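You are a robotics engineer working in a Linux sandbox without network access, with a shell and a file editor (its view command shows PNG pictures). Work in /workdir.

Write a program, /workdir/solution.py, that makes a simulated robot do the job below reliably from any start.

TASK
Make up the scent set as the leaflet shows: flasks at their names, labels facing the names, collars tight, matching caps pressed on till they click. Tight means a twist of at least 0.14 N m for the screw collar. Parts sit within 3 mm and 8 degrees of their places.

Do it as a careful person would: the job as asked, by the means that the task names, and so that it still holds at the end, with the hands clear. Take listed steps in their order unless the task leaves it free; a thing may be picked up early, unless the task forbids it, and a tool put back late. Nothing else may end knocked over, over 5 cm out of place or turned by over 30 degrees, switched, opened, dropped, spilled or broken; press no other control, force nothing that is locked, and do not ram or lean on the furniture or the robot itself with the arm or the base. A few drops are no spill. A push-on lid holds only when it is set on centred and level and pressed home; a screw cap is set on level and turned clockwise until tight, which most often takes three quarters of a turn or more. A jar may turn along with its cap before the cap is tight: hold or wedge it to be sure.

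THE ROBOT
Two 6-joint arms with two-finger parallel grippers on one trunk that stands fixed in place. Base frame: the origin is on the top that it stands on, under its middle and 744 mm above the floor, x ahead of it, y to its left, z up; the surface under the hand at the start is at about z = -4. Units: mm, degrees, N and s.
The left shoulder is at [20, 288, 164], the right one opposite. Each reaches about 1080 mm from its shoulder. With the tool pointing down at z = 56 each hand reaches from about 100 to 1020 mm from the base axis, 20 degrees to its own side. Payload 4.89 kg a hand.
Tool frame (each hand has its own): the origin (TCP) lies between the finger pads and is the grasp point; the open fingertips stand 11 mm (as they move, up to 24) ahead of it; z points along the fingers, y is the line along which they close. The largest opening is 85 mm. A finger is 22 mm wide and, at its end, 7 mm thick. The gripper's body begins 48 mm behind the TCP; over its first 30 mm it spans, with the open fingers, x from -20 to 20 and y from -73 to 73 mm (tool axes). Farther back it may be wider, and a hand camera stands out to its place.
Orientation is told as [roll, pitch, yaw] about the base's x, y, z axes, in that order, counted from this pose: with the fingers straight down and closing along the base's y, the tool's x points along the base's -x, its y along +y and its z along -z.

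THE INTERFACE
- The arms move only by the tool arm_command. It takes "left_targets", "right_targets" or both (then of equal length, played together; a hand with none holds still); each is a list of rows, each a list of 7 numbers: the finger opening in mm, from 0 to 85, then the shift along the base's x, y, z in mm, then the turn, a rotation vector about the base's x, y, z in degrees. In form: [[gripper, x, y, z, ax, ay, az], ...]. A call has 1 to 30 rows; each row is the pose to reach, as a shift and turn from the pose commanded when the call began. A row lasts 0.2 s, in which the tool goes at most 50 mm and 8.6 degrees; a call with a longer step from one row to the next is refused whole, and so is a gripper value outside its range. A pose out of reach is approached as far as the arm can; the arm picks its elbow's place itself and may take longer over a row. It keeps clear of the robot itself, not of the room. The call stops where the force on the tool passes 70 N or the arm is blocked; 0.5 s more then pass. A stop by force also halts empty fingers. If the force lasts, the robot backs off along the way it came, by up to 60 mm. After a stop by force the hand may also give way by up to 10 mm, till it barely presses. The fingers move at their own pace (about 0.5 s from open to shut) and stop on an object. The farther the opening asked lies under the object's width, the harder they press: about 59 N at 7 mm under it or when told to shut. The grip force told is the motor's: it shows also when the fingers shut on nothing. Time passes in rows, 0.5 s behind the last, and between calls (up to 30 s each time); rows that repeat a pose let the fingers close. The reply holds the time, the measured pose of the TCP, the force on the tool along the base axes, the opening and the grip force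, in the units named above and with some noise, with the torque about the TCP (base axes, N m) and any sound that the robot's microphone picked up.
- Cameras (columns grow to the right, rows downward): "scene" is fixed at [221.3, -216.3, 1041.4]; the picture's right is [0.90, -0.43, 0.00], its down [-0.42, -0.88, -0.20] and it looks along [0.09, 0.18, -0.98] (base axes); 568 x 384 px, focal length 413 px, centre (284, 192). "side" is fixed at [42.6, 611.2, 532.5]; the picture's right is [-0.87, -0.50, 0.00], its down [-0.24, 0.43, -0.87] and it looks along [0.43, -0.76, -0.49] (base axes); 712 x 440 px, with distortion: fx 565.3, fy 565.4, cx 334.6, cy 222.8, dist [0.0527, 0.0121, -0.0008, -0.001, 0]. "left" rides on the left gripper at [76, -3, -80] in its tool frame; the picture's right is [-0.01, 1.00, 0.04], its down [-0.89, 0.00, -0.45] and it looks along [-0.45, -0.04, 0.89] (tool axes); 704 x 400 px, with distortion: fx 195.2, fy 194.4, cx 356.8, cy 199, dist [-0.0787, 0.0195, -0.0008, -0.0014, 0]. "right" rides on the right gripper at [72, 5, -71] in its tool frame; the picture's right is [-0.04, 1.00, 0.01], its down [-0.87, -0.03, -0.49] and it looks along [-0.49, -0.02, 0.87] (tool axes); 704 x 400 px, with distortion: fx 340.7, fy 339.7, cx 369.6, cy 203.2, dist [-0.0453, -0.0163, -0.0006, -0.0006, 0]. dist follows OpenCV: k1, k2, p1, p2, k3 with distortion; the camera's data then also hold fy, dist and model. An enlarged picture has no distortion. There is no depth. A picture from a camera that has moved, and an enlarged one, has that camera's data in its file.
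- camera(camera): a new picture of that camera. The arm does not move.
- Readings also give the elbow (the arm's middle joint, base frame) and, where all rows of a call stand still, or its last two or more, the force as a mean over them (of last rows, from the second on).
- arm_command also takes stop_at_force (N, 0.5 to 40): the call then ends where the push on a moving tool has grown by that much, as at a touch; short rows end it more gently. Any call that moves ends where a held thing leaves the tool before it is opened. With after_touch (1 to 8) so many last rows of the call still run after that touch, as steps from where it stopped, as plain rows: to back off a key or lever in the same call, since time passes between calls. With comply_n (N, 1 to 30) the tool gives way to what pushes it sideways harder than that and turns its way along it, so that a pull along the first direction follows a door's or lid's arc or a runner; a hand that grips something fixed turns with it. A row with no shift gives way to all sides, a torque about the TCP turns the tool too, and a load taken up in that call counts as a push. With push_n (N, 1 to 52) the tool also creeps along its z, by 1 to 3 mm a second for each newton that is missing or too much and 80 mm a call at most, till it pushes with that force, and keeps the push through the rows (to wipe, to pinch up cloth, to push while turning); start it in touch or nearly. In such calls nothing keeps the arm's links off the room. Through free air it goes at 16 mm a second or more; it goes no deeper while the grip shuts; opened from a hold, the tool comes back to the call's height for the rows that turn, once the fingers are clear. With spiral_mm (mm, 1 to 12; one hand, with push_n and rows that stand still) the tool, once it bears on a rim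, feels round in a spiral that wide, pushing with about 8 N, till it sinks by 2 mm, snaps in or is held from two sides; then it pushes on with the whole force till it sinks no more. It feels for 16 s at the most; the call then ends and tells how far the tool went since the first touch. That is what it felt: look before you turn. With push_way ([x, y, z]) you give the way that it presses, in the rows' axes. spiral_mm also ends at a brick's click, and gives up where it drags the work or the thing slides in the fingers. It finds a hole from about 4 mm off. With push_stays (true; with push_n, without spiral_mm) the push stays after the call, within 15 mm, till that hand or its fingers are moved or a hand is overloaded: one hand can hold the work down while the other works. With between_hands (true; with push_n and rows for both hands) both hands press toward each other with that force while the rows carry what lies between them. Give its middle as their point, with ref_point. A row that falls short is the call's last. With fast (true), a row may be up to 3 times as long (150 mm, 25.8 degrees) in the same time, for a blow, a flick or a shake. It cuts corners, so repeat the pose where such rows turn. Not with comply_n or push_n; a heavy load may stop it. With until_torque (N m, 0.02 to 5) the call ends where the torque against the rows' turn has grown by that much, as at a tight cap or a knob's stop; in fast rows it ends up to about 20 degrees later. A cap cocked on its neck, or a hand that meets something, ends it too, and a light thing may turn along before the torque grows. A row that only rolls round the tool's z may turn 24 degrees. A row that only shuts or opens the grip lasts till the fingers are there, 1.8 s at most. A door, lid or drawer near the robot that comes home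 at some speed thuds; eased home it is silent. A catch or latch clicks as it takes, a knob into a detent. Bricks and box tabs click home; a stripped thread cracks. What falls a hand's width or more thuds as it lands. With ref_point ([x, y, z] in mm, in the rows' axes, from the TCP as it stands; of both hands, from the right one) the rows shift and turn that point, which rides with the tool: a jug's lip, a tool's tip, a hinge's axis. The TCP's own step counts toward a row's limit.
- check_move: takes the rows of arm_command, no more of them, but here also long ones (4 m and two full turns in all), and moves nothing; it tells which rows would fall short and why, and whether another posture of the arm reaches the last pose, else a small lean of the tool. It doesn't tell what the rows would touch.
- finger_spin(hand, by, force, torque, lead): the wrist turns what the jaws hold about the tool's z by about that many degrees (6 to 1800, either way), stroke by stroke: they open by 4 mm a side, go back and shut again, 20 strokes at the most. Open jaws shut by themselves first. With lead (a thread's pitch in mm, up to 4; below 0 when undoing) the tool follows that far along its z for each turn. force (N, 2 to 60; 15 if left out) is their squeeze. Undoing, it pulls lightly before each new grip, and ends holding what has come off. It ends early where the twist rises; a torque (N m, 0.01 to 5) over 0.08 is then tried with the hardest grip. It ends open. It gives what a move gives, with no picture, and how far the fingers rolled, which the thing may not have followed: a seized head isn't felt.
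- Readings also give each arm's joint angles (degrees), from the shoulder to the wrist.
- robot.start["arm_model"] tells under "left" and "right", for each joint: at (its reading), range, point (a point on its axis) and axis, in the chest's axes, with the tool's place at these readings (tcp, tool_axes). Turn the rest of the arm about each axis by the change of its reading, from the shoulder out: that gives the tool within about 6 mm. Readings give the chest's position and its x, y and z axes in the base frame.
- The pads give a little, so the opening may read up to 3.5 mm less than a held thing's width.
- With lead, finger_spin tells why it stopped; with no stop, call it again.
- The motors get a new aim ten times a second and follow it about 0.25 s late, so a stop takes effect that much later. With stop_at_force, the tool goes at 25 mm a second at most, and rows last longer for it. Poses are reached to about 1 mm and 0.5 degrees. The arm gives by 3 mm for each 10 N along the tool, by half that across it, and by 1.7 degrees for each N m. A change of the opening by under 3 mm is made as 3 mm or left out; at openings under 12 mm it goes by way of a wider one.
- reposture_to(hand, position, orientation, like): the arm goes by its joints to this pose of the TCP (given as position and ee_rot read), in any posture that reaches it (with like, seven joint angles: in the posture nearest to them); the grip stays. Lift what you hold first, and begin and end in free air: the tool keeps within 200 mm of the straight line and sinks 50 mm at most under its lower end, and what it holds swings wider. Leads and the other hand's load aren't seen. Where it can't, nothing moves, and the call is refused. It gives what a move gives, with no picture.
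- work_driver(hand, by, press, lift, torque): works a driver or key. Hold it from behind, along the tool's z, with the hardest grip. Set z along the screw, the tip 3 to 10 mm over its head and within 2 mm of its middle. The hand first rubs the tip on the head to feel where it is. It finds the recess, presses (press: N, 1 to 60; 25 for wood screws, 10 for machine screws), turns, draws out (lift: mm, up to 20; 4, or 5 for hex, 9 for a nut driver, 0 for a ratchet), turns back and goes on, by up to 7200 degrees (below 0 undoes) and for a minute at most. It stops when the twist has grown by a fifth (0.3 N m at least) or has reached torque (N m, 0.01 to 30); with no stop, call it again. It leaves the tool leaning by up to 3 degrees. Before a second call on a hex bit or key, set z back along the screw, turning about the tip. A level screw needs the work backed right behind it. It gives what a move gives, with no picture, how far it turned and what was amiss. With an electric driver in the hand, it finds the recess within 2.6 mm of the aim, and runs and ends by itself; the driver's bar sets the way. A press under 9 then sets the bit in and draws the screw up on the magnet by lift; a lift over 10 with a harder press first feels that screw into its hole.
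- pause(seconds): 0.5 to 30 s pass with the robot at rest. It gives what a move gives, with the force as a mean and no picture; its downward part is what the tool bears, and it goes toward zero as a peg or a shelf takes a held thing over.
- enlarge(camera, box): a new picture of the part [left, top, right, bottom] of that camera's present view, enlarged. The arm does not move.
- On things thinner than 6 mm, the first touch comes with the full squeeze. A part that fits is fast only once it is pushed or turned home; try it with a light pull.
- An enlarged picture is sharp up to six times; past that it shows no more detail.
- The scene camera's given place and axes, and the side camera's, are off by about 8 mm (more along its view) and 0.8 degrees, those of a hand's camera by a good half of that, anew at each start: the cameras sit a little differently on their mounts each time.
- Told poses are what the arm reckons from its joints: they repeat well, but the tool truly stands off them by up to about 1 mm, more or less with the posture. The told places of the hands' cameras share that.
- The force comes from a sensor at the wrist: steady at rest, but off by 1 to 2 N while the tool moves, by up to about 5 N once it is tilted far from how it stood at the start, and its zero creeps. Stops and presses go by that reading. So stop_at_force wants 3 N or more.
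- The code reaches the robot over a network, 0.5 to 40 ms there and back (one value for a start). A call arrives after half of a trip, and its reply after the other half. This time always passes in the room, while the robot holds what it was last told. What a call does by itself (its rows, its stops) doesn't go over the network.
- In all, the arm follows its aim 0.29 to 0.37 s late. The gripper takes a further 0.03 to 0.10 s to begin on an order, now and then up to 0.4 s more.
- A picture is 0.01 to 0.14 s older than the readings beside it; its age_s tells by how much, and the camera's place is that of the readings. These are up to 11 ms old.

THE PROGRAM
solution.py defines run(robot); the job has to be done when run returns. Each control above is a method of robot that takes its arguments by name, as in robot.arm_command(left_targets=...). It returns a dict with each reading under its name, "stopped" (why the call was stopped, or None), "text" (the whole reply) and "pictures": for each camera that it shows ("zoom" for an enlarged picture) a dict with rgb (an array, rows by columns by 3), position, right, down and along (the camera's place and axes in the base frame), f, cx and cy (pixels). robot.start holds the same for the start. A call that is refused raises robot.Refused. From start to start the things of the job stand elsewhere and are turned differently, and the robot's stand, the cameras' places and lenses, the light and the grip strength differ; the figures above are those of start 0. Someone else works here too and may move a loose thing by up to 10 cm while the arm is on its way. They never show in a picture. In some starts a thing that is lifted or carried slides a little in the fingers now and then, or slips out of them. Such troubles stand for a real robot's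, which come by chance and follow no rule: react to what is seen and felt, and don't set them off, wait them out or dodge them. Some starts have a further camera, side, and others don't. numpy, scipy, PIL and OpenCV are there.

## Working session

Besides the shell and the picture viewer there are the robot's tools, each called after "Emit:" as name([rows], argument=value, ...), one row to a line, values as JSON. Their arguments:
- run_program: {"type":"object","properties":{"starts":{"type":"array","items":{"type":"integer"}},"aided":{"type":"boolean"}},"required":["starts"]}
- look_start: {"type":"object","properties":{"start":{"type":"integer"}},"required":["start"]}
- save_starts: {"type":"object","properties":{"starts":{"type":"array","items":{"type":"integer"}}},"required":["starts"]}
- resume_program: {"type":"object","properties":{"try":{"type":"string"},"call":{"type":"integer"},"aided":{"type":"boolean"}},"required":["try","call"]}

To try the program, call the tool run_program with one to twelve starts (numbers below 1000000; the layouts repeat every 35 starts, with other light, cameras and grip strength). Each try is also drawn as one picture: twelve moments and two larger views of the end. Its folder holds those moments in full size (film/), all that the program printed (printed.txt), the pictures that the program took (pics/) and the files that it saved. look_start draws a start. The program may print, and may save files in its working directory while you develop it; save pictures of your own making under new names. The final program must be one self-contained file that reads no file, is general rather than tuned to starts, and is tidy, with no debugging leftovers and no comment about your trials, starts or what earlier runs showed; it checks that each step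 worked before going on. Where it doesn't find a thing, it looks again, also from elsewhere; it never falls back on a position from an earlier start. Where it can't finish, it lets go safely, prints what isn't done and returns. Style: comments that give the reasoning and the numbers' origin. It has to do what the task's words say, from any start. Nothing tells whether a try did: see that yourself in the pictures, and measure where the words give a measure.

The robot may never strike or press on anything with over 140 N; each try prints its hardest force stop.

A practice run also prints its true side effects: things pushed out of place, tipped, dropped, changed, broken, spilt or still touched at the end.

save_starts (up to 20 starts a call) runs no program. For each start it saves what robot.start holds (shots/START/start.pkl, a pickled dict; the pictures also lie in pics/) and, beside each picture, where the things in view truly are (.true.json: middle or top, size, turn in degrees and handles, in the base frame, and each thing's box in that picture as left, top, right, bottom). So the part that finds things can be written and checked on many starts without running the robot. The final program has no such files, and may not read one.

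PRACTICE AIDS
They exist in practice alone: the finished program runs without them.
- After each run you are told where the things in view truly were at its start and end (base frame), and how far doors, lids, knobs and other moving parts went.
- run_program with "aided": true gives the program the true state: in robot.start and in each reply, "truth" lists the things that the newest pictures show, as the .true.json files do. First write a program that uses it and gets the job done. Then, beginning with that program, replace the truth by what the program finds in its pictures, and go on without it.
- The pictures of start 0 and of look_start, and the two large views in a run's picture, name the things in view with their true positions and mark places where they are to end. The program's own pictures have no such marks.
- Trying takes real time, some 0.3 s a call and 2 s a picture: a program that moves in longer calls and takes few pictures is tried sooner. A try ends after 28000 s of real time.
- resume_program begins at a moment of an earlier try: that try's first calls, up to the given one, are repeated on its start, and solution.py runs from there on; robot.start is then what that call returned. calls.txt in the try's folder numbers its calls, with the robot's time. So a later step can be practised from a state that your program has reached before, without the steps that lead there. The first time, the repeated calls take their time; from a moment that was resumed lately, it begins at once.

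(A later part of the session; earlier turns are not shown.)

```bash
cd /workdir && cat src/e_see.py
```

```text
# ---------------------------------------------------------------- recognising things

def match_tray(view, guesses, reach, spread):
    """The tray as one view shows it: a bright bar first, then its tags and pockets."""
    brightness = view.rgb.max(2)
    bright = np.clip(brightness / np.percentile(brightness, 97), 0, 1)
    _, rough = best_of(slide(view, TRAY, guesses, bright, reach, grain=2))
    _, rough = best_of(slide(view, TRAY, [rough], bright, 10, grain=2))
    # Its side walls are bright too and pull the rough match aside, so start beside it as well.
    beside = [(x, y, 0, 0, 0, 0, 0) for x in (0, -9, 9) for y in (0, -14, 14)][1:]
    return fit_nearby([view], TRAY, rough, spread, beside, (10, 8, 5, 3, 2, 1, 0.8))


def solve_camera(arm, sightings, tray):
    """Solve for the camera's error on its mount and the tray's pose and size together.

    The told camera is off by up to 15 mm along its view, but the arm's moves are good to a
    fraction of a millimetre, so the views agree on one tray only with the right correction.
    """
    spread = np.array([4, 4, 10, 0.5, 0.5, 0.5, 30, 30, 30, 0.01, 0.01, 10, 5])

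    def misses(state):
        change = state * spread
        arm.camera_error = pose(change[:3], turn(change[3:6]))
        return np.concatenate([edges.misses(varied(tray, change[6:])) for edges in sightings])

    strength = np.concatenate([edges.strength for edges in sightings])
    state = np.zeros(len(spread))
    for tolerance in (20, 2, 0.4):
        state = solve(misses, state, strength, tolerance)
    return np.median(np.abs(misses(state))), varied(tray, (state * spread)[6:])


def median_colour(views, points):
    return np.median(np.vstack([view.colours_at(points)[view.sees(points)] for view in views]), 0)


def read_tags(views, tray):
    """Which scent each pocket is for, by the colour of its name tag."""
    hues = []
    for y in POCKETS:
        tag = apply(tray, box_corners([-34, -23], y + np.linspace(-22, 22, 12), [0]))
        hues.append(cv2.cvtColor(median_colour(views, tag)[None, None], cv2.COLOR_RGB2HSV)[0, 0, 0])
    return min(itertools.permutations(SCENTS), key=lambda scents: sum(
        abs(wrap(hue - TINTS[scent][0])) for hue, scent in zip(hues, scents)))


GRID = 1.5  # the step of the maps that are searched for parts


def plane(floor, height):
    """A level grid over the mat and the table round it. floor is a frame under the tray."""
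    x, y = np.mgrid[-260:260:GRID, -540:540:GRID]
    return apply(floor, np.dstack([x, y, np.full(x.shape, height)]))


def summits(score, points):
    """The (score, point) pairs of a map's peaks."""
    peaks = score == ndimage.maximum_filter(score, int(40 / GRID), mode="constant", cval=1)
    return [(worth, point) for worth, point in zip(score[peaks], points[peaks]) if worth > 0.03]


def blobs(views, kind, tint, floor):
    """Places where the views agree on a free-standing thing of this tint and size."""
    layers = []
    for view in views:
        seen, solid = view.unblocked(), 1 - bare_ground(view)
        layers.append(np.dstack([seen, seen * solid, seen * solid * tinted(view, tint)]))

    def blurred(image, size):
        return cv2.GaussianBlur(image, (0, 0), size / GRID)

    def score(points):
        seen, solid, share = cv2.split(sum(view.sample(layer, view.project(points))
                                           for view, layer in zip(views, layers)))
        solid = ((solid + 0.01) / (seen + 0.01)) ** 4
        share = solid * np.sqrt(blurred(share / np.maximum(seen, 2), kind.width / 6))
        patch = blurred(share, kind.width * 0.3) - blurred(share, kind.width * 1.2)
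        return patch * (1 - blurred(solid, 35)) ** 2

    planes = plane(floor, 7), plane(floor, TRAY_HEIGHT + 10)  # on the mat, and on the tray
    low, high = map(score, planes)
    return summits(np.maximum(low, high), np.where((low > high)[..., None], *planes))


def circles(views, points, radius):
    """How plainly the views show a level circle round each point of a plane, from 0 to 1.

    Edges are complex numbers with twice their heading, so that it is all one which side is dark.
    """
    edges, count = 0, 0
    for view in views:
        pixels = view.project(points)
        seen = view.sample(cv2.erode(view.unblocked(), np.ones((7, 7))), pixels)
        x, y = np.gradient(np.log(view.sample(view.rgb, pixels) + 20), axis=(0, 1))
        edge = ((x + 1j * y) ** 2).sum(2)
        edges, count = edges + seen * edge / (abs(edge) + 0.06 ** 2), count + seen
    x, y = np.mgrid[-9:10, -9:10] * GRID
    rim = np.exp(-((np.hypot(x, y) - radius) / 1.2) ** 2)
    rim = rim / rim.sum() * np.exp(-2j * np.arctan2(y, x))
    return np.maximum(signal.fftconvolve(edges / np.maximum(count, 2), rim, "same").real, 0)


def standing_pumps(views, floor):
    """Pumps mirror the rack's colour, but their flange and top show as two circles.
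    In the rack they hang 3 mm above the mat."""
    flanges, tops = plane(floor, 58 + 2), plane(floor, PUMP.top + 2)
    return summits(np.sqrt(circles(views, flanges, 8.7) * circles(views, tops, 5.7)), flanges)


def crossing(eyes, points):
    """The place nearest to the lines from the eyes through the points, and its worst miss."""
    across = [np.eye(3) - np.outer(way, way) for way in unit(np.subtract(points, eyes))]
    place = np.linalg.solve(sum(across), sum(a @ eye for a, eye in zip(across, eyes)))
    return place, max(length(a @ (place - eye)) for a, eye in zip(across, eyes))


def showing(kind, frame):
    """The shape to look for: the rack or a flask hides a standing pump's tube."""
    return PUMP_HEAD if kind is PUMP and frame[2, 2] > 0.8 else kind.shape


def rough_poses(views, evidences, kind, point, attitudes):
    """Each attitude, placed where its silhouette best covers the evidence in all views."""
    frames = [pose(point, axes) @ pose(-UP * kind.heart) for axes in attitudes]
    shape = showing(kind, frames[0])
    middle, poses = shape.points.mean(0), []
    reach = 45 if kind is FLASK else 22  # the small parts have look-alikes 38 mm away
    slid = [slide(view, shape, frames, evidence, reach) for view, evidence in zip(views, evidences)]
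    for frame, matches in zip(frames, zip(*slid)):
        place, miss = crossing([view.eye for view in views],
                               [apply(match, middle) for _, match in matches])
        score = np.mean([score for score, _ in matches]) - miss / 50
        poses.append((score, shifted(frame, place - apply(frame, middle))))
    return sorted(poses, key=lambda result: -result[0])


def banded(views, cap):
    """From 0 to 1, how plainly a gold band shows near the cap's open end."""
    contrasts = []
    for view in views:
        band, wall = (apply(cap, ring(13.45, z)) for z in (2.4, 8))
        facing = (unit(band - band.mean(0)) * unit(view.eye - band)).sum(1) > 0.2
        a, b = view.colours_at(band), view.colours_at(wall)
        contrasts += list(length((a - b) / (a + b + 20))[facing & view.sees(band)])
    return min(np.mean(contrasts or [0]) / 0.15, 1)


def attitude_groups(kind):
    """Lists of like attitudes: first standing and lying, then propped up on something."""
    spins = range(0, 90, 22) if kind is FLASK else [0]
    quarters = range(0, 360, 90)
    plain = [([0], 0, range(0, 90, 10) if kind is FLASK else [0])]
    plain += [(range(yaw, yaw + 90, 9), 90, [0]) for yaw in quarters]
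    if kind in (COLLAR, CAP):  # only these stay standing on their heads
        plain.append(([0], 180, [0]))
    propped = [(range(yaw, yaw + 90, 23), tilt, spins) for tilt in (20, 45, 70) for yaw in quarters]
    for groups in (plain, propped):
        yield [[turn(UP * yaw) @ turn([tilt, 0, 0]) @ turn(UP * spin)
                for yaw in yaws for spin in spins] for yaws, tilt, spins in groups]


def identify(views, kind, tint, point, floor):
    """How a part near this point stands or lies. Gives a score from 0 to 1 and the frame."""
    evidences = [tinted(view, tint) for view in views]
    spread = [3, 3, 3, 4, 4, 4 * (kind is FLASK), 0]
    trials = [(0.0, None)]
    for handicap, groups in zip((0, 0.03), attitude_groups(kind)):
        roughs = [rough for attitudes in groups for rough in
                  rough_poses(views, evidences, kind, point, floor[:3, :3] @ attitudes)[:2]]
        for cover, rough in sorted(roughs, key=lambda result: -result[0])[:12]:
            if cover < 0.15:
                break
            support, frame = fit_nearby(views, showing(kind, rough), rough, spread,
                                        each_way(3, 3, 3), about=rough @ pose(UP * kind.heart))
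            unmarked = 1 - banded(views, frame) if kind is CAP else 0
            if -16 < lowest(kind.shape, frame) - floor[2, 3] < 65:  # from the table to the rack
                trials.append((0.75 * support + 0.25 * cover - 0.15 * unmarked - handicap, frame))
        if best_of(trials)[0] > 0.72:
            break
    return best_of(trials)


def locate(view, name, shape, frame):
    """Where a thing stands that is known to a few millimetres, and to its height exactly."""
    support, frame = fit_nearby([view], shape, frame, [2, 2, 0, 0, 0, 1, 0], each_way(3, 3))
    if support < 0.5:
        raise Failed(f"the {name} is no longer where it was")
    return frame


def straightened(kind, frame):
    """The frame set upright, if it is off that by no more than a fit's noise."""
    tilt = swing(frame[:3, 2], UP)
    if length(tilt) > (1.8 if kind is PUMP else 4):
        return frame
    return varied(frame, [0, 0, 0, *tilt, 0], pose(apply(frame, UP * kind.heart)))


def bears_label(views, flask):
    """Whether the flask's -x face has the label, or None if no view shows that face.

    The glass mirrors the ground, so colour doesn't tell. But down a bare face the colour runs
    smoothly (it ripples by under 0.035), while paper and print make it jump (by over 0.09).
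    """
    points, ripples = apply(flask, LABEL), []
    for view in views:
        facing = -unit(view.eye - points.mean(0)) @ unit(flask[:3, 0])
        if facing > 0.2 and view.sees(points).mean() > 0.8:
            profile = np.log(view.colours_at(points) + 20).reshape(10, -1, 3).mean(0)
            ripple = profile - ndimage.gaussian_filter1d(profile, 2.5, axis=0, mode="nearest")
            ripples.append((facing, length(ripple[3:-3]).mean()))
    return bool(best_of(ripples)[1] > 0.055) if ripples else None


def labelled(views, flask):
    """The flask's frame turned so that its label is on -x, or None if the views can't tell."""
    faces = [flask @ pose(axes=turn(UP * angle)) for angle in range(0, 360, 90)]
    labels = [bears_label(views, face) for face in faces]
    for mark in (True, None):  # the face that shows it, else the only one that isn't seen
        if mark in labels:
            return faces[labels.index(mark)] if labels.count(mark) == 1 else None
    return None
```

```bash
cd /workdir && cat src/g_bench.py
```

```text
# ---------------------------------------------------------------- looking about

class Bench:
    """Both arms, and what is known of the place where they work."""

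    def __init__(self, robot):
        self.left, self.right = Arm(robot, "left"), Arm(robot, "right")
        self.arm = None                 # the one at work; the other is parked
        self.tray = pose([285, 0, 30])  # only where the search for it begins
        self.trays = {}                 # the arms' reckonings differ by a millimetre or so
        self.scents = SCENTS            # pocket by pocket, once the name tags are read
        self.fitted = []                # (kind, pocket) of what is in the tray
        self.overviews, self.ruled_out = [], []

    @property
    def scale(self):
        return length(self.tray[:3, 0])

    @property
    def floor(self):
        """A frame on the mat under the tray."""
        return self.tray @ pose(-UP * TRAY_HEIGHT)

    @property
    def cruising(self):
        """The TCP's height at which the fingertips pass over everything on the table."""
        return self.floor[2, 3] + 150

    def place_of(self, pocket, height):
        return self.tray @ pose([0, POCKETS[pocket], height - POCKET_DEPTH])

    def contents(self, but=None):
        """The (shape, frame) pairs of what is in the tray, but for one pocket if that is given."""
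        return [(kind.shape, self.place_of(pocket, kind.seat))
                for kind, pocket in self.fitted if pocket != but]

    def park(self, arm):
        """Straight ahead of its foot: so its shoulder, which stands out sideways, is clear of
        the tray, and its hand is higher than the leaflet."""
        arm.opening = 85
        arm.move(*arm.route(pose([510, arm.mirror * 300, 290], tool_axes(0)), 230))

    def use(self, arm):
        if self.arm is not arm:
            if self.arm:
                self.park(self.arm)
            self.arm, self.tray = arm, self.trays.get(arm, self.tray)
            self.overviews = []

    def look_from(self, tool):
        arm = self.arm
        route = arm.route(tool, self.cruising)
        if headroom(self.floor, arm.bulk(tool)).min() < 5 or not arm.can_reach(*route):
            return False
        arm.opening = 85
        arm.move(*route)
        return True

    def overview(self, x, y):
        """A picture from straight above this place, or from as near to that as the arm gets."""
        for farther in (0, 40, -40, 80):
            below = np.array([x + farther, y, 0])
            if self.look_from(self.arm.viewpoint(below, 0, 0, 340, self.arm.camera_lean - 5)):
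                return self.arm.picture(box_corners([40, 540], [y - 400, y + 400], [0]))
        return None

    def search_tray(self, height_play):
        """Find the tray, first where it was last seen. Gives the overview that shows it."""
        for x, y in (self.tray[:2, 3], (280, -150), (280, 150), (350, 0), (220, 0)):
            if not (view := self.overview(x - 15, y)):
                continue
            guesses = [pose([x, y + aside, self.tray[2, 3]], turn(UP * yaw) * self.scale)
                       for aside in (-160, 0, 160) for yaw in range(-39, 40, 3)]
            support, tray = match_tray(view, guesses, 110, [8, 8, height_play, 0, 0, 3, 0])
            if support > 0.45:
                self.tray = tray
                return view
        raise Failed("the tray was not found")

    def calibrate(self):
        """View the tray with the wrist turned, leant and at several distances."""
        arm = self.arm
        for _ in range(3):
            overview = self.search_tray(height_play=15)
            middle, sightings = arm.middle_yaw(pose(self.tray[:3, 3], TOOL_DOWN)), []
            for wrist, aside, slant, distance, ahead in (
                    (25, 0, 0, 310, 22), (70, -50, 42, 240, 15), (130, 30, 15, 250, 28),
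                    (-15, 50, 25, 230, 25), (-65, -30, 8, 240, 28), (-120, 0, 35, 300, 18)):
                point, heading = apply(self.tray, [-10, aside, 0]), middle + arm.mirror * wrist
                if not any(self.look_from(arm.viewpoint(point, heading, lean, distance, ahead))
                           for lean in (slant, (slant + ahead) / 2, ahead)):
                    continue
                view = arm.picture(apply(self.tray, TRAY.points * 1.1))
                support, seen = match_tray(view, [self.tray], 30, [5, 5, 10, 1, 1, 3, 0])
                if support > 0.75:
                    sightings.append(view.edges(TRAY, seen, 0.8))
            if len(sightings) < 4:
                continue
            miss, tray = solve_camera(arm, sightings, self.tray)
            if miss < 0.4:
                self.tray = self.trays[arm] = tray
                views = [edges.view for edges in sightings]
                bare = apply(tray, box_corners([24], range(-120, 121, 10), [0]))
                white = median_colour(views, bare)
                arm.white = white / white.mean()
                arm.table_saturation = np.median(overview.hsv[1][tinted(overview, "table") > 0.5])
                self.scents = read_tags(views, tray)
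                return
        raise Failed(f"the {arm.side} camera's views of the tray do not agree")

    def survey(self, offset):
        """Look over the working arm's side of the mat; offset shifts the viewpoints."""
        self.search_tray(height_play=0)
        places = [apply(self.floor, [x + offset / 2, self.arm.mirror * (y - offset), 0])
                  for x, y in ((-50, 60), (-50, 200), (-50, 340), (150, 340), (150, 200), (150, 60))]
        self.overviews = [view for x, y, _ in places if (view := self.overview(x, y))]
        self.ruled_out = []
        if len(self.overviews) < 2:
            raise Failed("the arm can't get over the mat to look")

    def candidates(self, kind, tint):
        """Where the overviews may show such a part, likeliest first."""
        places, ranked = blobs(self.overviews, kind, tint, self.floor), []
        if kind is PUMP:  # the rack first, then whatever may be a fallen pump
            places = [(score / 2, point) for score, point in places]
            places += standing_pumps(self.overviews, self.floor)
        taken = [self.place_of(pocket, 0)[:3, 3] for _, pocket in self.fitted]
        for score, point in places:
            x, y, z = apply(inverse(self.floor), point)
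            if any(length((point - other)[:2]) < 20 for other in taken + self.ruled_out):
                continue
            on_tray = abs(x) < 45 and abs(y) < 145
            usual = -150 < x < 215 and y * self.arm.mirror > -10 and not on_tray
            if z > 50:  # the rack is along the mat's far edge
                usual = usual and x > 90
            ranked.append((score if usual else score / 3, point))
        return [point for _, point in sorted(ranked, key=lambda result: -result[0])]

    def viewpoints(self, point, headings):
        """Visit places that see the point from well apart, in the order of these headings."""
        used = []
        for apart, heading in itertools.product((85, 55, 25), headings):
            if all(abs(wrap(heading - other)) > apart for other in used):
                if any(self.look_from(self.arm.viewpoint(point, heading, 33, 245, ahead))
                       for ahead in (28, 10)):
                    used.append(heading)
                    yield

    def examine(self, kind, tint, point):
        """Close views of a candidate. Gives its frame, whether it is known which way round
        it goes, and the room about it; or None if it isn't such a part."""
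        room = Room(self.overviews, self.floor, kind, pose(point - UP * kind.heart))
        middle = self.arm.middle_yaw(pose(point, TOOL_DOWN))

        def merit(heading):  # a free line of sight, and little turning of the wrist
            sight = point + np.outer([50, 80, 110], UP - 0.65 * level(heading))
            return min(room.clearance(sight).min(), 15) - abs(wrap(heading - middle)) / 20

        headings = sorted(range(0, 360, 30), key=merit, reverse=True)
        reach = 60 if kind in (FLASK, PUMP) else 40
        close, wide, found = [], [], None
        for _ in itertools.islice(self.viewpoints(point, headings), 4):
            close.append(self.arm.picture(point + box_corners(*[(-reach, reach)] * 2, [-20, 20]))
                         .behind(self.contents()))
            wide.append(self.arm.picture(point + box_corners(*[(-150, 150)] * 2, [0])))
            if len(close) < 2:
                continue
            score, frame = identify(close, kind, tint, point, self.floor)
            if score >= kind.sure:
                frame = straightened(kind, frame)
                facing = labelled(close, frame) if kind is FLASK else frame
                found = (frame if facing is None else facing, facing is not None,
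                         Room(self.overviews + wide, self.floor, kind, frame))
                if facing is not None or frame[2, 2] < 0.7:
                    break
            elif score < kind.sure - 0.12 or len(close) > 2:  # a near miss gets a third view
                break
        return found

    def find(self, kind, tint, hint):
        """Find a loose part; where it isn't, look again and from other places."""
        if hint is not None and (found := self.examine(kind, tint, hint)):
            return found
        for offset, count in ((None, 2), (0, 5), (90, 7)):
            if offset is not None:
                self.survey(offset)
            for point in self.candidates(kind, tint)[:count] if self.overviews else ():
                self.ruled_out.append(point)
                if found := self.examine(kind, tint, point):
                    return found
        raise BeyondArm(f"the {self.arm.side} arm finds no {kind.name}")
```

```bash
cd /workdir && cat src/h_job.py
```

```text
# ---------------------------------------------------------------- the job

TIGHT = 0.2    # N m: the 0.14 asked for, and a margin for the sensor's noise
PITCH = 2.0    # of the collar's thread: it sinks 5 mm in two and a half turns
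LOOK_GAP = 32  # from this high, the hand's camera sees past a held part to its place


class Job(Bench):
    """Picks the parts up and fits them."""

    held = None    # the held part's frame in the tool's frame
    origin = None  # where the part that is being fitted was last at rest

    def holding_at(self, frame, held):
        """The tool's pose that has the held part at this frame."""
        return rigid(frame) @ inverse(rigid(held))

    def carry_route(self, kind, start, held, tool):
        """Stations that carry a part with its lowest point as high as cruising fingertips."""
        hangs = max(length(apply(held, kind.shape.points)).max() - 24, 0)
        return self.arm.route(tool, self.cruising + hangs, start)

    def way_in(self, kind, pocket, grasp, held):
        """The tool's pose over the pocket, or None. Only a flask has to face one way."""
        over = self.place_of(pocket, kind.entry + LOOK_GAP)
        tools = [self.holding_at(over @ pose(axes=turn(UP * yaw)), held)
                 for yaw in ([0] if kind is FLASK else range(0, 360, 15))]
        for tool in sorted(tools, key=lambda tool: abs(self.arm.wrist_angle(tool))):
            home = shifted(tool, -UP * (kind.entry + LOOK_GAP - kind.touch))
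            clear = abs(tool[:3, 2] @ self.tray[:3, 1]) < 0.3  # not leaning over the neighbours
            if clear and self.arm.can_reach(*self.arm.route(grasp, self.cruising),
                                            *self.carry_route(kind, grasp, held, tool), home):
                return tool
        return None

    def way_aside(self, kind, frame, grasp, room):
        """The tool's pose that sets the part down on a free piece of the mat or table, upright
        if this grasp allows it, and else lying so that the next grasp will."""
        arm, held = self.arm, inverse(grasp) @ frame
        upright = slant_of(grasp, frame) < STEEPEST
        flat = unit(np.cross(grasp[:3, 1], UP))
        axis = UP if upright else flat * np.sign(grasp[:3, 0] @ frame[:3, 2] * grasp[:3, 0] @ flat)
        rests = pose(axes=turn(swing(frame[:3, 2], axis)) @ frame[:3, :3])
        rests = shifted(rests, -apply(rests, UP * kind.heart) * [1, 1, 0]
                        - UP * lowest(kind.shape, rests))
        spots = apply(self.floor, box_corners(range(0, 160, 10), range(-260, 261, 10), [0]))
        gaps = np.where(length(spots - arm.foot) > 290, room.clearance(spots), -99)
        frames = []
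        while len(frames) < 100 and gaps.max() > 28:
            spot = spots[gaps.argmax()]
            gaps[length(spots - spot) < 45] = -99
            frames += [pose(spot, turn(UP * yaw)) @ rests for yaw in range(0, 360, 20)]
        options = []
        for resting in frames:
            tool = self.holding_at(resting, held)
            nexts = [other for other in grasps(kind, resting)
                     if slant_of(other, resting) < (5 if upright else 40)]
            costs = room.costs(arm, [tool, *nexts])
            options.append((costs[0] + costs[1:].min() + abs(arm.wrist_angle(tool)) / 200,
                            tool, nexts[costs[1:].argmin()]))
        for cost, tool, then in sorted(options, key=lambda option: option[0])[:40]:
            if (cost < 12 and arm.can_reach(*arm.route(then, self.cruising))
                    and arm.can_reach(*arm.route(grasp, self.cruising),
                                      *self.carry_route(kind, grasp, held, tool))):
                return tool
        return None

    def plan(self, kind, pocket, frame, facing, room, tried):
        """A grasp, where it takes the part, and whether that is to the pocket.

        A part that lies, or stands so near the arm's foot that only a leaning hand gets at
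        it, is first set down elsewhere. A pump can't stand, and goes in from a leaning hand.
        """
        tools, options = grasps(kind, frame), []
        for tool, cost in zip(tools, room.costs(self.arm, tools)):
            slant = slant_of(tool, frame)
            direct = facing and slant < (STEEPEST if kind is PUMP else 6)
            cost += 0 if direct else 8 if slant < STEEPEST else 16
            cost += slant / 20 + abs(self.arm.wrist_angle(tool)) / 200
            cost += 10 * sum(length(tool[:3, 3] - other[:3, 3]) < 10
                             and abs(tool[:3, 1] @ other[:3, 1]) > 0.85 for other in tried)
            options.append((cost, tool, direct))
        for cost, tool, direct in sorted(options, key=lambda option: option[0]):
            if cost < 100 and self.arm.can_reach(*self.arm.route(tool, self.cruising)):
                target = (self.way_in(kind, pocket, tool, inverse(tool) @ frame) if direct
                          else self.way_aside(kind, frame, tool, room))
                if target is not None:
                    return tool, target, direct
        raise BeyondArm(f"the {kind.name} is out of the {self.arm.side} arm's reach")

    def picture_of(self, *things):
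        points = np.vstack([apply(frame, shape.points) for shape, frame in things])
        return self.arm.picture(np.vstack([points + 8, points - 8]))

    def holds(self, kind):
        return -4 < self.arm.width - kind.width * self.scale < 2.5  # the pads give a little

    def check_hold(self, kind):
        if not self.holds(kind):
            raise Failed(f"the fingers, {self.arm.width:.0f} mm apart, don't hold the {kind.name}")

    def pick(self, kind, frame, grasp):
        arm, shape = self.arm, showing(kind, frame)
        fingertips = apply(grasp, np.vstack(finger_pieces(kind.width)))[:, 2].min()
        top = max(apply(frame, shape.points)[:, 2].max(), self.floor[2, 3] + 35)
        arm.opening = kind.width * self.scale + 2 * SPARE
        arm.move(*arm.route(shifted(grasp, UP * (top + 45 - fingertips)), self.cruising))
        # Someone may have moved it since it was seen.
        view = self.picture_of((shape, frame)).behind(self.contents())
        if length((locate(view, kind.name, shape, frame) - frame)[:3, 3]) > 2.5:
            raise Failed(f"the {kind.name} has shifted")
        if arm.feel(grasp, pace=4) > 2:
            raise Failed(f"the hand met something on its way down to the {kind.name}")
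        arm.grip(0)
        self.check_hold(kind)
        # Its height is still known, so this one view places it in the hand. Its size is fitted
        # too, which spares later views a bias along the line of sight.
        view = self.picture_of((shape, frame)).behind(self.contents())
        support, seen = fit([view], shape, frame, [2, 2, 0, 0, 0, 0, 1])
        self.held = inverse(arm.tool) @ (seen if support > 0.5 else frame)

    def release(self):
        """Open just enough, and go straight up from the part."""
        self.held = None
        self.arm.grip(self.arm.width + 11)
        self.arm.rise(max(self.cruising + 15 - self.arm.position[2], 0))

    def set_down(self, kind, tool):
        self.arm.move(*self.carry_route(kind, self.arm.aim, self.held, shifted(tool, UP * 70)))
        self.check_hold(kind)
        if self.arm.feel(shifted(tool, UP * 10), pace=5) < 2:
            self.arm.feel(shifted(tool, -UP * 14), pace=1.5)  # the table is 11 mm under the mat
        self.origin = self.arm.tool @ self.held
        self.release()

    def see_in_hand(self, view, kind):
        """Between flat pads a part can turn about the closing line, and slide. One view hardly
        tells which way it has slid, so that is taken to be mainly downward."""
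        tool = self.arm.tool
        pads = pose(apply(tool, [0, 0, 15]), turn(UP * heading_of(tool[:3, 1])))
        support, frame = fit_nearby([view], kind.shape, tool @ self.held,
                                    [0.3, 0.15, 4, 4, 0.3, 0, 0], each_way(0, 4, 6, 12), about=pads)
        if support < 0.5:
            raise Failed(f"the {kind.name} can't be made out in the hand")
        self.held = inverse(tool) @ frame

    def see_pocket(self, view, pocket):
        """Place the tray anew, for it is loose. Gives the view, minding what hides the pocket's
        parts, and the frame of its floor."""
        self.tray = locate(view.behind(self.contents()), "tray", TRAY, self.tray)
        return view.behind(self.contents(pocket) + [(TRAY, self.tray)]), self.place_of(pocket, 0)

    def see_work(self, view, kind, pocket):
        """Frames on the pocket's floor: under where the part enters, and under where it ends."""
        view, place = self.see_pocket(view, pocket)
        if kind is FLASK:
            return place, place
        if kind is not COLLAR:
            return [locate(view, "flask", stack_under(kind), place)] * 2
        # The pump has 1.6 mm of play in the neck, and the collar only 0.5 mm round the pump.
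        pump = locate(view, "pump", PUMP_HEAD, place @ pose(UP * PUMP.seat))
        neck = locate(view.behind([(PUMP_HEAD, pump)]), "flask", FLASK.shape, place)
        return pump @ pose(-UP * PUMP.seat), neck

    def line_up(self, kind, pocket):
        """Look at the held part and its place together, till the one is upright over the other.
        Gives the tool's poses with the part at its entry, and at rest."""
        arm = self.arm
        for _ in range(4):
            self.check_hold(kind)
            view = self.picture_of((kind.shape, arm.tool @ self.held),
                                   (ROUND_POCKET, self.place_of(pocket, 0)))
            self.see_in_hand(view, kind)
            part = arm.tool @ self.held
            entry, rest = self.see_work(view.behind([(kind.shape, part)]), kind, pocket)
            axes = entry[:3, :3] if kind is FLASK else turn(swing(part[:3, 2], UP)) @ part[:3, :3]
            entry, rest = (self.holding_at(pose(apply(frame, UP * height), axes), self.held)
                           for frame, height in ((entry, kind.entry), (rest, kind.touch)))
            over = shifted(entry, UP * LOOK_GAP)
            if length(over[:3, 3] - arm.position) < 6 and angle_between(part[:3, 2], UP) < 4:
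                return entry, rest
            arm.move(over)
        raise Failed(f"the {kind.name} does not come to hang over its place")

    def is_down(self, kind, pocket):
        """Whether the held part has come to rest in its place. One that has slid in the
        fingers gets there early, so look at it if the hand is still too high."""
        def gap():
            return (self.arm.tool @ self.held)[2, 3] - self.place_of(pocket, kind.touch)[2, 3]

        self.check_hold(kind)
        if gap() > 2:
            view = self.picture_of((kind.shape, self.arm.tool @ self.held))
            sockets = self.contents() + [(TRAY, self.tray)] if kind in (FLASK, PUMP) else []
            self.see_in_hand(view.behind(sockets), kind)
        return gap() < 2

    def insert(self, kind, pocket, over):
        arm = self.arm
        arm.move(*self.carry_route(kind, arm.aim, self.held, over))
        for attempt in range(5):
            entry, rest = self.line_up(kind, pocket)
            arm.move(shifted(entry, UP * 8))
            # The collar's narrow top has to be round the pump before it goes over to the neck.
            half_way = shifted(entry, -UP * min(21, kind.entry - kind.touch - 6))
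            if arm.feel(half_way, pace=2) < 1.5:
                arm.feel(shifted(rest, -UP * 3), pace=1.5)
            if self.is_down(kind, pocket):
                return
            if attempt and kind is not PUMP:  # feeling round would only turn a pump in the fingers
                arm.play([arm.aim] * 3, push_n=8, spiral_mm=2.5)
                arm.aim = arm.tool
                if self.is_down(kind, pocket):
                    return
            arm.rise(entry[2, 3] + LOOK_GAP - arm.position[2])
        raise Failed(f"the {kind.name} does not go in")

    def bring(self, kind, pocket, tried):
        """Fetch a part and lower it into its place. It is still held at the end."""
        tint = {PUMP: "pale", COLLAR: "gold"}.get(kind, self.scents[pocket])
        for _ in range(4):
            hint = None if self.origin is None else apply(self.origin, UP * kind.heart)
            self.origin, facing, room = self.find(kind, tint, hint)
            grasp, target, direct = self.plan(kind, pocket, self.origin, facing, room, tried)
            tried.append(grasp)
            self.pick(kind, self.origin, grasp)
            if direct:
                return self.insert(kind, pocket, target)
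            self.set_down(kind, target)
        raise Failed(f"the {kind.name} does not stay standing")

    def tighten(self, pocket):
        """Take the collar anew, on the neck's axis, and turn it till the twist is reached.
        The square pocket keeps the flask from turning along."""
        arm = self.arm
        collar = self.inspect(COLLAR, pocket)
        # Fingertips 6 mm up the collar stay off the flask's shoulder, which would pass for tight.
        tool = pose(collar[:3, 3] + UP * (6 + tip_ahead(COLLAR.width)), TOOL_DOWN)
        tool = pose(tool[:3, 3], arm.middle_axes(tool))
        arm.opening = COLLAR.width + 2 * SPARE
        arm.move(*arm.route(shifted(tool, UP * 40), self.cruising))
        if arm.feel(tool, pace=4) > 2:
            raise Failed("the hand met something on its way down to the collar")
        for _ in range(3):  # a call ends after about three turns, whether it is tight or not
            reply = arm.read(arm.robot.finger_spin(hand=arm.side, by=1400, force=20, torque=TIGHT,
                                                   lead=PITCH))
            if reply["stopped"]:
                break
        arm.aim = arm.tool
        arm.rise(50)
        if "rose to the torque" not in str(reply["stopped"]):
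            raise Failed(f"the collar has not come tight: {reply['stopped'] or 'it turns freely'}")

    def press(self, pocket):
        """Press the cap home: in the grip, which keeps it level, else with shut fingertips."""
        arm = self.arm
        if self.held is None:
            top = apply(self.inspect(CAP, pocket), UP * CAP.top)
            tool = pose(top + UP * tip_ahead(0), TOOL_DOWN)
            tool = pose(tool[:3, 3], arm.middle_axes(tool))
            arm.opening = 0
            arm.move(*arm.route(shifted(tool, UP * 12), self.cruising + 20))
            if arm.feel(shifted(tool, -UP * 5), pace=1.5) < 1:
                raise Failed("the cap is not felt")
        for force in (20, 35, 52):
            if "snap" not in arm.heard:
                arm.play([arm.aim] * 8, push_n=force)
        self.release()
        if "snap" not in arm.heard:
            raise Failed("the cap has not clicked")

    def see_fitted(self, kind, pocket):
        """The frame of a part on its place, with its height measured against what is under it."""
        middle = pose(UP * (kind.touch + kind.seat) / 2)
        place = self.place_of(pocket, 0)
        view = self.picture_of((ROUND_POCKET, place), (kind.shape, place @ middle))
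        view, base = self.see_pocket(view, pocket)
        if kind is not FLASK:
            base = locate(view.behind([(kind.shape, base @ middle)]), "flask", stack_under(kind), base)
        play, height = 1.5 * (kind in (FLASK, PUMP)), 3 * (kind is not FLASK)
        support, frame = fit_nearby([view], showing(kind, base), base @ middle,
                                    [play, play, height, 0, 0, play, 0], each_way(0, 0, height))
        if support < 0.55:
            raise Failed(f"the {kind.name} is not seen in its place")
        if kind is FLASK and not bears_label([view], frame):
            raise Failed("the label is not seen to face the name")
        return frame

    def inspect(self, kind, pocket):
        """Look at a fitted part from the names' side. If it isn't there, it is loose again."""
        headings = heading_of(self.tray[:3, 0]) + np.array([0, 30, -30, 55, -55, 15, -15])
        trouble = Failed(f"the {kind.name} can't be got into view")
        for _ in range(2):
            middle = self.place_of(pocket, 55)[:3, 3]
            for _ in itertools.islice(self.viewpoints(middle, headings), 2):
                try:
                    return self.see_fitted(kind, pocket)
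                except Failed as seen:
                    trouble = seen
            self.search_tray(height_play=0)
        self.fitted.remove((kind, pocket))
        self.origin = self.place_of(pocket, kind.touch)
        raise trouble

    def finish(self, kind, pocket):
        """Let go of a part that rests in its place, make it fast, and see that it is home."""
        if kind is CAP:
            self.press(pocket)
        elif self.held is not None:
            self.release()
        if kind is COLLAR:
            self.tighten(pocket)
        proud = self.inspect(kind, pocket)[2, 3] - self.place_of(pocket, kind.seat)[2, 3]
        if proud > 2.5:
            raise Failed(f"the {kind.name} sits {proud:.1f} mm too high")

    def let_go(self, kind):
        """After a mishap: put back what is still held, and lift the hand clear."""
        with contextlib.suppress(Failed):
            if self.held is not None and self.holds(kind):
                self.set_down(kind, self.holding_at(self.origin, self.held))
        self.release()

    def fit_part(self, kind, pocket):
        """Flasks and pumps are laid out to the left of the tray, collars and caps to its right."""
        self.origin = None
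        self.left.heard = self.right.heard = ""
        for arm in (self.left, self.right)[::1 if kind in (FLASK, PUMP) else -1]:
            self.use(arm)
            tried = []
            for _ in range(5):
                try:
                    if (kind, pocket) not in self.fitted:
                        self.bring(kind, pocket, tried)
                        self.fitted.append((kind, pocket))
                    self.finish(kind, pocket)
                    return True
                except Failed as trouble:
                    print(f"{self.scents[pocket]} {kind.name}: {trouble}")
                    self.let_go(kind)
                    self.overviews = []
                    if isinstance(trouble, BeyondArm):
                        break
        return False


def run(robot):
    job, done = Job(robot), []
    try:
        for arm in (job.left, job.right):
            job.park(arm)
        for arm in (job.right, job.left):
            job.use(arm)
            job.calibrate()
        pockets = range(len(POCKETS))
        for kind in STEPS:
            job.overviews = []
            # Nothing is built on a step that has failed.
            pockets = [pocket for pocket in pockets if job.fit_part(kind, pocket)]
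            done += [(kind, pocket) for pocket in pockets]
        job.park(job.arm)
    except (Failed, robot.Refused) as trouble:
        print(f"Stopped: {trouble}")
    for kind, pocket in itertools.product(STEPS, range(len(POCKETS))):
        if (kind, pocket) not in done:
            print(f"Not done: the {job.scents[pocket]} {kind.name}")
```

```bash
cd /workdir && cat dev/hooks.py dev/mk.sh dev/ed.py dev/sum.sh dev/seg.sh; echo ------; cat dev/x.py; ls dev; ls; ls tries 2>/dev/null | tail -30
```

```text
# ======== development hooks
import pickle, time, traceback, sys
LOG=open('log.txt','w');T0=time.time();CLOCK=[0];NC=[0]
def print(*a):
    LOG.write('%4d %4d '%(CLOCK[0],NC[0])+' '.join(str(x) for x in a)+'\n');LOG.flush()
np.set_printoptions(suppress=True,precision=1,linewidth=200,floatmode='fixed')
NV=[0];TRUTH=[None];J=[None]
_vi=View.__init__
def _view_init(self,picture,arm):
    _vi(self,picture,arm);self.n=NV[0];NV[0]+=1
    tag=[f.name for f in traceback.extract_stack() if f.name not in('g','picture','picture_of','_view_init','<listcomp>')][-2:]
    j=J[0]
    pickle.dump(dict(pic={k:v for k,v in picture.items() if k!='rgb'},tag=tag[-1],tags=tag,truth=TRUTH[0],tray=j.tray,held=j.held,fitted=[(k.name,p) for k,p in j.fitted],arm={k:getattr(arm,k) for k in('side','tool','width','camera_error','white','mount','table_saturation')}),open('v%03d.pkl'%self.n,'wb'))
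View.__init__=_view_init
def extra(r):
    return {k:(v[:90] if k=='stopped' else v) for k,v in r.items() if not k.startswith(('stopped in','left_','right_','chest','left joints','right joints','clock')) and k not in('text','pictures','truth') and v is not None}
class Spy:
    def __init__(s,r): s._r=r
    def __getattr__(s,n):
        f=getattr(s._r,n)
        if n in('start','Refused'):return f
        def g(**k):
            NC[0]+=1;r=f(**k);CLOCK[0]=r.get('clock',CLOCK[0])
            if r.get('truth'): TRUTH[0]=r['truth']
            if n in('arm_command','finger_spin'):
                a='left' if 'left_targets' in k or k.get('hand')=='left' else 'right';e=extra(r)
                if 'changed by as' in str(e.get('stopped')):e['stopped']='touch'
                if e or 'push_n' in k: print('   >',{x:y for x,y in k.items() if 'targets' not in x},r[a+'_position'],'F',r[a+'_force'],'w',r[a+'_gripper_width'],e)
            return r
        return g
def spy(owner,name,fmt):
    f=owner[name] if isinstance(owner,dict) else getattr(owner,name)
    def g(*a,**k):
        r=f(*a,**k)
        try:
            m=fmt(r,*a,**k)
            if m is not None: print(' ',*([] if name.startswith('fit') else [name]),*m)
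        except Exception as e: print('spy',name,repr(e))
        return r
    if isinstance(owner,dict): owner[name]=g
    else: setattr(owner,name,g)
def fs(f): return 'None' if f is None else '%s h%.1f t%.1f'%(f[:3,3],heading_of(f[:3,0]),angle_between(f[:3,2],UP))
def ts(t): return '%s y%.0f l%.0f'%(t[:3,3],yaw_and_lean(t)[0],length(yaw_and_lean(t)[1]))
def df(a,b,ax=np.eye(3)):
    r=ax.T@turn_vector(rigid(b)[:3,:3]@rigid(a)[:3,:3].T);s=100*(length(b[:3,0])/length(a[:3,0])-1)
    return 'd%s'%(ax.T@(b[:3,3]-a[:3,3]))+(' r%s'%r if length(r)>.1 else '')+(' s%.1f'%s if abs(s)>.05 else '')
G=globals()
def _fitlog(r,views,shape,frame,spread,*a,**k):
    c=sys._getframe(2).f_code.co_name
    if c in('identify','match_tray','fit_nearby'):return
    if c=='locate':
        c=sys._getframe(2).f_locals['name']
        if r[0]>.85 and length((r[1]-frame)[:3,3])<1.2:return
    return (c,'v%d'%views[0].n,'%.2f'%r[0],df(frame,r[1],J[0].arm.tool[:3,:3] if c in('pick','see_in_hand') else np.eye(3)))
spy(G,'fit',_fitlog);spy(G,'fit_nearby',_fitlog)
spy(G,'match_tray',lambda r,v,*a:(v.n,fs(r[1]),'%.2f'%r[0]) if r[0]<.85 else None)
spy(G,'solve_camera',lambda r,arm,s,t:(arm.side,len(s),fs(r[1]),'s %.4f miss %.2f'%(length(r[1][:3,0]),r[0])))
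spy(G,'identify',lambda r,V,k,t,p,s:(k.name,t,[v.n for v in V],p,'%.2f'%r[0],fs(r[1])))
spy(Job,'plan',lambda r,j,k,p,f,facing,room,tried:(ts(r[0]),'cost %.1f'%room.costs(j.arm,[r[0]])[0],'->',ts(r[1]),r[2]))
spy(Job,'pick',lambda r,j,k,f,g:('w',j.arm.width,'held',j.held[:3,3]))
spy(Job,'fit_part',lambda r,j,k,p:('=====',k.name,p,r,'real %d'%(time.time()-T0)))
spy(Job,'is_down',lambda r,j,k,p:(r,'gap %.1f'%((j.arm.tool@j.held)[2,3]-j.place_of(p,k.touch)[2,3])))
spy(Job,'inspect',lambda r,j,k,p:(apply(inverse(j.place_of(p,k.seat)),r[:3,3]),))
_ji=Job.__init__
def _job_init(self,robot):
    for side in('left','right'):
        if side not in robot.start['pictures']: robot.start['pictures'][side]=robot.camera(camera=side)['pictures'][side]
    _ji(self,robot);J[0]=self
Job.__init__=_job_init
def verdict(robot):
    j=J[0];T=robot.camera(camera='scene').get('truth')
    if not T:return
    T=T['things'] if isinstance(T,dict) else T
    bad=[];C=dict(rose='pink',violet='purple',lime='green',amber='orange');worst=0
    for p,sc in enumerate(j.scents):
        for k,n in zip(STEPS,(sc+' flask','spray pump','screw collar',C[sc]+' flask cap')):
            want=j.place_of(p,k.seat+k.top/2)[:3,3]
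            c=[t for t in T if t['name']==n]
            if not c: bad.append((n,'unseen'));continue
            t=min(c,key=lambda t:length(t['centre']-want));e=t['centre']-want;worst=max(worst,abs(e).max())
            if abs(e).max()>2.5 or t['tilt']>3 or k is FLASK and abs(wrap(t['yaw']+90-heading_of(j.tray[:3,0])))>5: bad.append((n,p,e.round().tolist(),t['tilt']))
    print('VERDICT','OK' if not bad else bad,'worst %.1f'%worst,'tray moved',df(j.trays[j.arm],j.tray))
_run=run
def run(robot):
    try:_run(Spy(robot));verdict(robot)
    except Exception: print(traceback.format_exc())
#!/bin/sh
cd /workdir && cat src/*.py dev/hooks.py $@ > solution.py && python -m py_compile solution.py && (python -m pyflakes solution.py 2>/dev/null; true) && rm -rf __pycache__

def sub(path,a,b):
    path='/workdir/'+path
    s=open(path).read();assert s.count(a)==1,(path,a,s.count(a));open(path,'w').write(s.replace(a,b))
def between(path,a,b,new):
    path='/workdir/'+path
    s=open(path).read();i=s.index(a);j=s.index(b,i) if b else len(s);open(path,'w').write(s[:i]+new+s[j:])
#!/bin/sh
# summary of a run's logs
for d in /workdir/runs/$1_*; do echo "== $(basename $d) $(grep -c '===== .* True' $d/log.txt) parts $(grep -o 'real [0-9]*' $d/log.txt | tail -1)"; grep -E "^ *[0-9]+ +[0-9]+ [A-Za-z]|Error|left the|spiral|thud|crack|is_down False" $d/log.txt | grep -v "Not done" | cut -c1-${2:-170} | head -${3:-14}; done
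#!/bin/sh
# seg.sh run start from to : log lines between two clock values
awk -v a=$3 -v b=$4 '$1>=a && $1<=b' /workdir/runs/$1_start$2/log.txt | sed "s/{'stop_at_force': 5} //; s/  */ /g" | cut -c1-${5:-170}
------
def _run(robot):
    def rel():
        T=robot.camera(camera='scene')['truth']+robot.camera(camera='right')['truth']
        return {t['name']:(t['centre'][:2],t['yaw']) for t in T if t['name'] in('amber flask','rose flask') or t['name']=='screw collar' and t['centre'][2]>60}
    def mid():
        r=robot.pause(seconds=.5);a=r['right_joint angles'][-1]
        robot.arm_command(right_targets=[[38,0,0,0,0,0,a*i/10] for i in range(1,11)])
    for k,(F,back) in enumerate(((10,80),(10,130),(20,80),(6,80),(6,0))):
        for i in range(3):
            r=robot.finger_spin(hand='right',by=1400,force=F,lead=2.0,torque=0.06)
            if r['stopped']:break
        print(rel())
        if not back:break
        mid()
        r=robot.arm_command(right_targets=[[0,0,0,0,0,0,0]])
        r=robot._r.arm_command(right_targets=[[0,0,0,0,0,0,0]]*5+[[0,0,0,0,0,0,back*i/20] for i in range(1,21)]+[[38,0,0,0,0,0,back]],push_n=15)
        mid();print(rel())
def verdict(r):pass
c1.py
c10.py
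c11.py
c12.py
c13.py
c14.py
c15.py
c16.py
c17.py
c18.py
c19.py
c2.py
c20.py
c21.py
c22.py
c23.py
c24.py
c25.py
c26.py
c27.py
c3.py
c4.py
c5.py
c6.py
c7.py
c8.py
c9.py
cal0_left.pkl
cal0_right.pkl
cases.pkl
e1.py
e2.py
e3.py
e4.py
e5.py
e6.py
e7.py
ed.py
faces.pkl
hooks.py
k_left.npy
k_right.npy
lib0.py
m1.png
m2.png
m3.png
mk.sh
mont.py
off.py
reid.py
seg.sh
show.py
sum.sh
t2.py
tr.py
x.py
dev
pics
runs
shots
solution.py
src
start0
```

```bash
cd /workdir && for s in 2 28 31 22 7; do echo "=== $s"; grep -E "^ *[0-9]+ +[0-9]+ [A-Za-z]|plan|Error" runs/016_start$s/log.txt | grep -v "Not done" | sed 's/  */ /g' | cut -c1-190 | head -14; done; grep -E "push_n|finger|hand" runs/018_*/log.txt | sed 's/  */ /g' | cut -c1-260 | head -12
```

```text
=== 2
 74 76 plan [382.7 398.4 58.0] y107 l0 cost 0.6 -> [285.2 162.3 112.8] y-2 l0 True
 109 107 plan [253.0 351.5 60.0] y-65 l15 cost 0.0 -> [392.4 98.8 59.5] y-25 l15 False
 137 127 plan [390.6 100.4 58.0] y-116 l0 cost 0.0 -> [282.6 97.1 112.8] y178 l0 True
 179 161 plan [344.1 251.8 58.1] y33 l0 cost 0.0 -> [280.5 33.1 112.8] y-2 l0 True
 216 205 amber flask: the flask is out of the left arm's reach
 236 240 amber flask: the flask is out of the right arm's reach
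 246 263 rose pump: the tray was not found
 248 285 rose pump: the tray was not found
 250 307 rose pump: the tray was not found
 252 329 rose pump: the tray was not found
 255 351 rose pump: the tray was not found
 346 489 plan [432.4 251.3 94.9] y28 l15 cost 4.3 -> [283.2 158.2 197.4] y58 l15 True
 418 525 rose pump: the pump does not go in
 431 539 rose pump: the right arm stopped in row 13 (right hand): the force on the tool passed its limit at 82 N (the readings are from after the stop) (hand on the other arm); the commanded
=== 28
 88 81 plan [356.3 313.3 61.8] y-15 l0 cost 0.0 -> [302.1 138.7 118.3] y84 l0 True
 130 111 plan [289.4 235.2 61.8] y-27 l0 cost 0.0 -> [294.5 72.2 118.3] y-6 l0 True
 161 136 plan [370.2 226.5 61.7] y29 l0 cost 0.0 -> [286.9 6.4 118.3] y-6 l0 True
 193 166 plan [176.9 310.5 24.6] y0 l44 cost 1.6 -> [399.9 44.7 35.5] y-80 l43 False
 205 167 amber flask: the left arm stopped in row 23 (left hand): the arm was blocked (arm near the robot's body); the commanded pose is now the measured one
 209 174 amber flask: the left arm stopped in row 11 (left hand): the arm was blocked (arm near the robot's body); the commanded pose is now the measured one
 218 207 amber flask: the flask is out of the left arm's reach
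 237 244 amber flask: the flask is out of the right arm's reach
 271 279 plan [464.3 220.7 98.3] y-29 l0 cost 6.7 -> [302.0 138.5 204.4] y-21 l0 True
 307 304 plan [469.9 269.2 98.7] y69 l0 cost 3.4 -> [294.3 72.6 204.4] y-36 l0 True
 344 329 plan [475.3 317.6 98.3] y-36 l0 cost 2.6 -> [287.0 6.5 204.4] y-51 l0 True
 413 382 plan [ 381.5 -297.9 36.6] y-66 l0 cost 2.5 -> [301.9 137.9 171.0] y54 l0 True
 541 422 plan [ 242.2 -141.4 36.5] y38 l0 cost 0.0 -> [294.1 72.2 171.0] y53 l0 True
 658 454 plan [ 309.6 -149.4 36.6] y9 l0 cost 0.0 -> [286.5 6.4 171.0] y54 l0 True
=== 31
 77 89 plan [261.3 522.8 19.7] y97 l44 cost 24.3 -> [381.6 131.7 56.3] y-84 l46 False
 89 92 rose flask: the hand met something on its way down to the flask
 98 126 rose flask: the flask is out of the left arm's reach
 116 179 rose flask: the flask is out of the right arm's reach
 123 202 violet flask: the tray was not found
 125 224 violet flask: the tray was not found
 127 246 violet flask: the tray was not found
 129 268 violet flask: the tray was not found
 132 290 violet flask: the tray was not found
 135 313 violet flask: the tray was not found
 137 335 violet flask: the tray was not found
 139 357 violet flask: the tray was not found
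 141 379 violet flask: the tray was not found
 144 401 violet flask: the tray was not found
=== 22
 74 76 plan [298.5 333.7 53.0] y59 l0 cost 0.0 -> [284.3 84.8 108.6] y95 l0 True
 105 110 plan [223.1 275.0 54.9] y-37 l15 cost 0.0 -> [386.3 72.2 54.9] y-17 l15 False
 137 130 plan [384.1 73.7 53.1] y-18 l0 cost 0.0 -> [289.8 19.2 108.6] y95 l0 True
 171 155 plan [332.3 181.5 53.2] y-50 l0 cost 0.0 -> [294.8 -44.7 108.6] y-85 l0 True
 222 210 plan [174.7 315.7 45.2] y-70 l30 cost 3.2 -> [409.2 -7.9 55.3] y-90 l30 False
 259 230 plan [410.1 -2.3 53.5] y-90 l0 cost 0.0 -> [ 300.6 -109.1 108.6] y95 l0 True
 305 277 plan [423.5 193.9 89.1] y-25 l0 cost 7.4 -> [284.4 85.2 192.8] y-40 l0 True
 340 302 plan [419.9 241.6 89.8] y-70 l0 cost 5.5 -> [289.6 20.1 192.8] y-40 l0 True
 374 327 plan [418.0 291.5 91.9] y43 l15 cost 3.7 -> [296.8 -47.3 194.8] y-55 l15 True
 416 352 plan [427.6 147.2 88.8] y-85 l0 cost 5.9 -> [ 300.9 -109.1 192.8] y-55 l0 True
 496 413 plan [ 345.0 -189.6 27.9] y65 l0 cost 0.0 -> [283.1 84.9 159.2] y50 l0 True
 507 417 rose collar: the fingers, 0 mm apart, don't hold the collar
 562 470 plan [ 279.0 -195.2 28.2] y50 l0 cost 0.0 -> [283.3 84.1 159.2] y50 l0 True
 584 483 rose collar: the pump is no longer where it was
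=== 7
 90 107 plan [251.3 395.1 62.4] y-7 l30 cost 0.0 -> [349.5 355.9 62.2] y13 l30 False
 122 127 plan [343.6 354.9 59.2] y104 l0 cost 0.0 -> [288.7 192.0 117.8] y88 l0 True
 162 156 plan [268.0 288.9 60.0] y-21 l0 cost 0.3 -> [287.3 123.8 117.8] y-1 l0 True
 192 181 plan [350.5 286.9 59.7] y-56 l0 cost 0.0 -> [285.3 56.2 117.8] y-91 l0 True
 238 211 plan [312.3 430.2 60.0] y73 l0 cost 0.0 -> [283.4 -11.2 117.8] y89 l0 True
 299 267 plan [441.8 338.1 100.3] y-1 l30 cost 4.7 -> [282.7 192.1 208.1] y-1 l30 True
 334 292 plan [447.6 384.7 99.4] y59 l15 cost 3.4 -> [284.4 125.4 207.7] y-31 l15 True
 372 317 plan [445.1 239.2 97.6] y-31 l0 cost 5.8 -> [285.5 56.0 205.6] y-46 l0 True
 596 489 amber pump: the left arm finds no pump
 763 630 amber pump: the right arm finds no pump
 786 663 plan [ 246.1 -204.9 34.4] y28 l0 cost 0.0 -> [287.8 190.5 171.1] y58 l0 True
 920 696 plan [250.0 -98.1 34.8] y43 l0 cost 0.0 -> [285.8 123.1 171.1] y58 l0 True
1051 729 plan [363.1 -75.2 34.5] y28 l0 cost 0.0 -> [283.6 55.3 171.1] y43 l0 True
1195 783 plan [421.9 -32.6 38.5] y13 l0 cost 0.0 -> [288.0 190.6 174.6] y58 l0 True
 636 3 > {'hand': 'right', 'by': 1400, 'force': 3, 'lead': 2.0, 'torque': 0.06} [258.9, 74.1, 106.1] F [0.5, 0.3, 0.5] w 37.5 {'fingers rolled': 1050.0, 'strokes': 7}
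 659 6 > {'hand': 'right', 'by': 1400, 'force': 3, 'lead': 2.0, 'torque': 0.06} [258.4, 74.5, 105.9] F [0.0, 0.6, 0.3] w 37.3 {'stopped': 'the twist at the wrist rose to the torque asked for', 'fingers rolled': 39.0, 'strokes': 2}
 662 10 > {'push_n': 20} [258.7, 74.9, 106.2] F [-2.3, -3.9, 19.9] w 25.7 {}
 663 11 > {'push_n': 20, 'until_torque': 0.3} [258.7, 74.8, 106.3] F [0.0, 0.1, 2.1] w 25.7 {'stopped': 'stopped in row 4 (right hand): the torque grew by the amount asked; the commanded pose is '}
 667 16 > {'push_n': 20} [258.9, 75.1, 106.3] F [-2.2, -3.7, 19.9] w 25.7 {}
 668 17 > {'push_n': 20, 'until_torque': 0.3} [258.8, 75.0, 106.4] F [0.1, 0.4, 1.8] w 25.7 {'stopped': 'stopped in row 3 (right hand): the torque grew by the amount asked; the commanded pose is '}
 672 22 > {'push_n': 20} [259.1, 75.3, 106.5] F [-2.0, -4.4, 20.1] w 25.7 {}
 673 23 > {'push_n': 20, 'until_torque': 0.3} [258.8, 75.2, 106.6] F [0.6, 0.4, 1.8] w 25.7 {'stopped': 'stopped in row 3 (right hand): the torque grew by the amount asked; the commanded pose is '}
```

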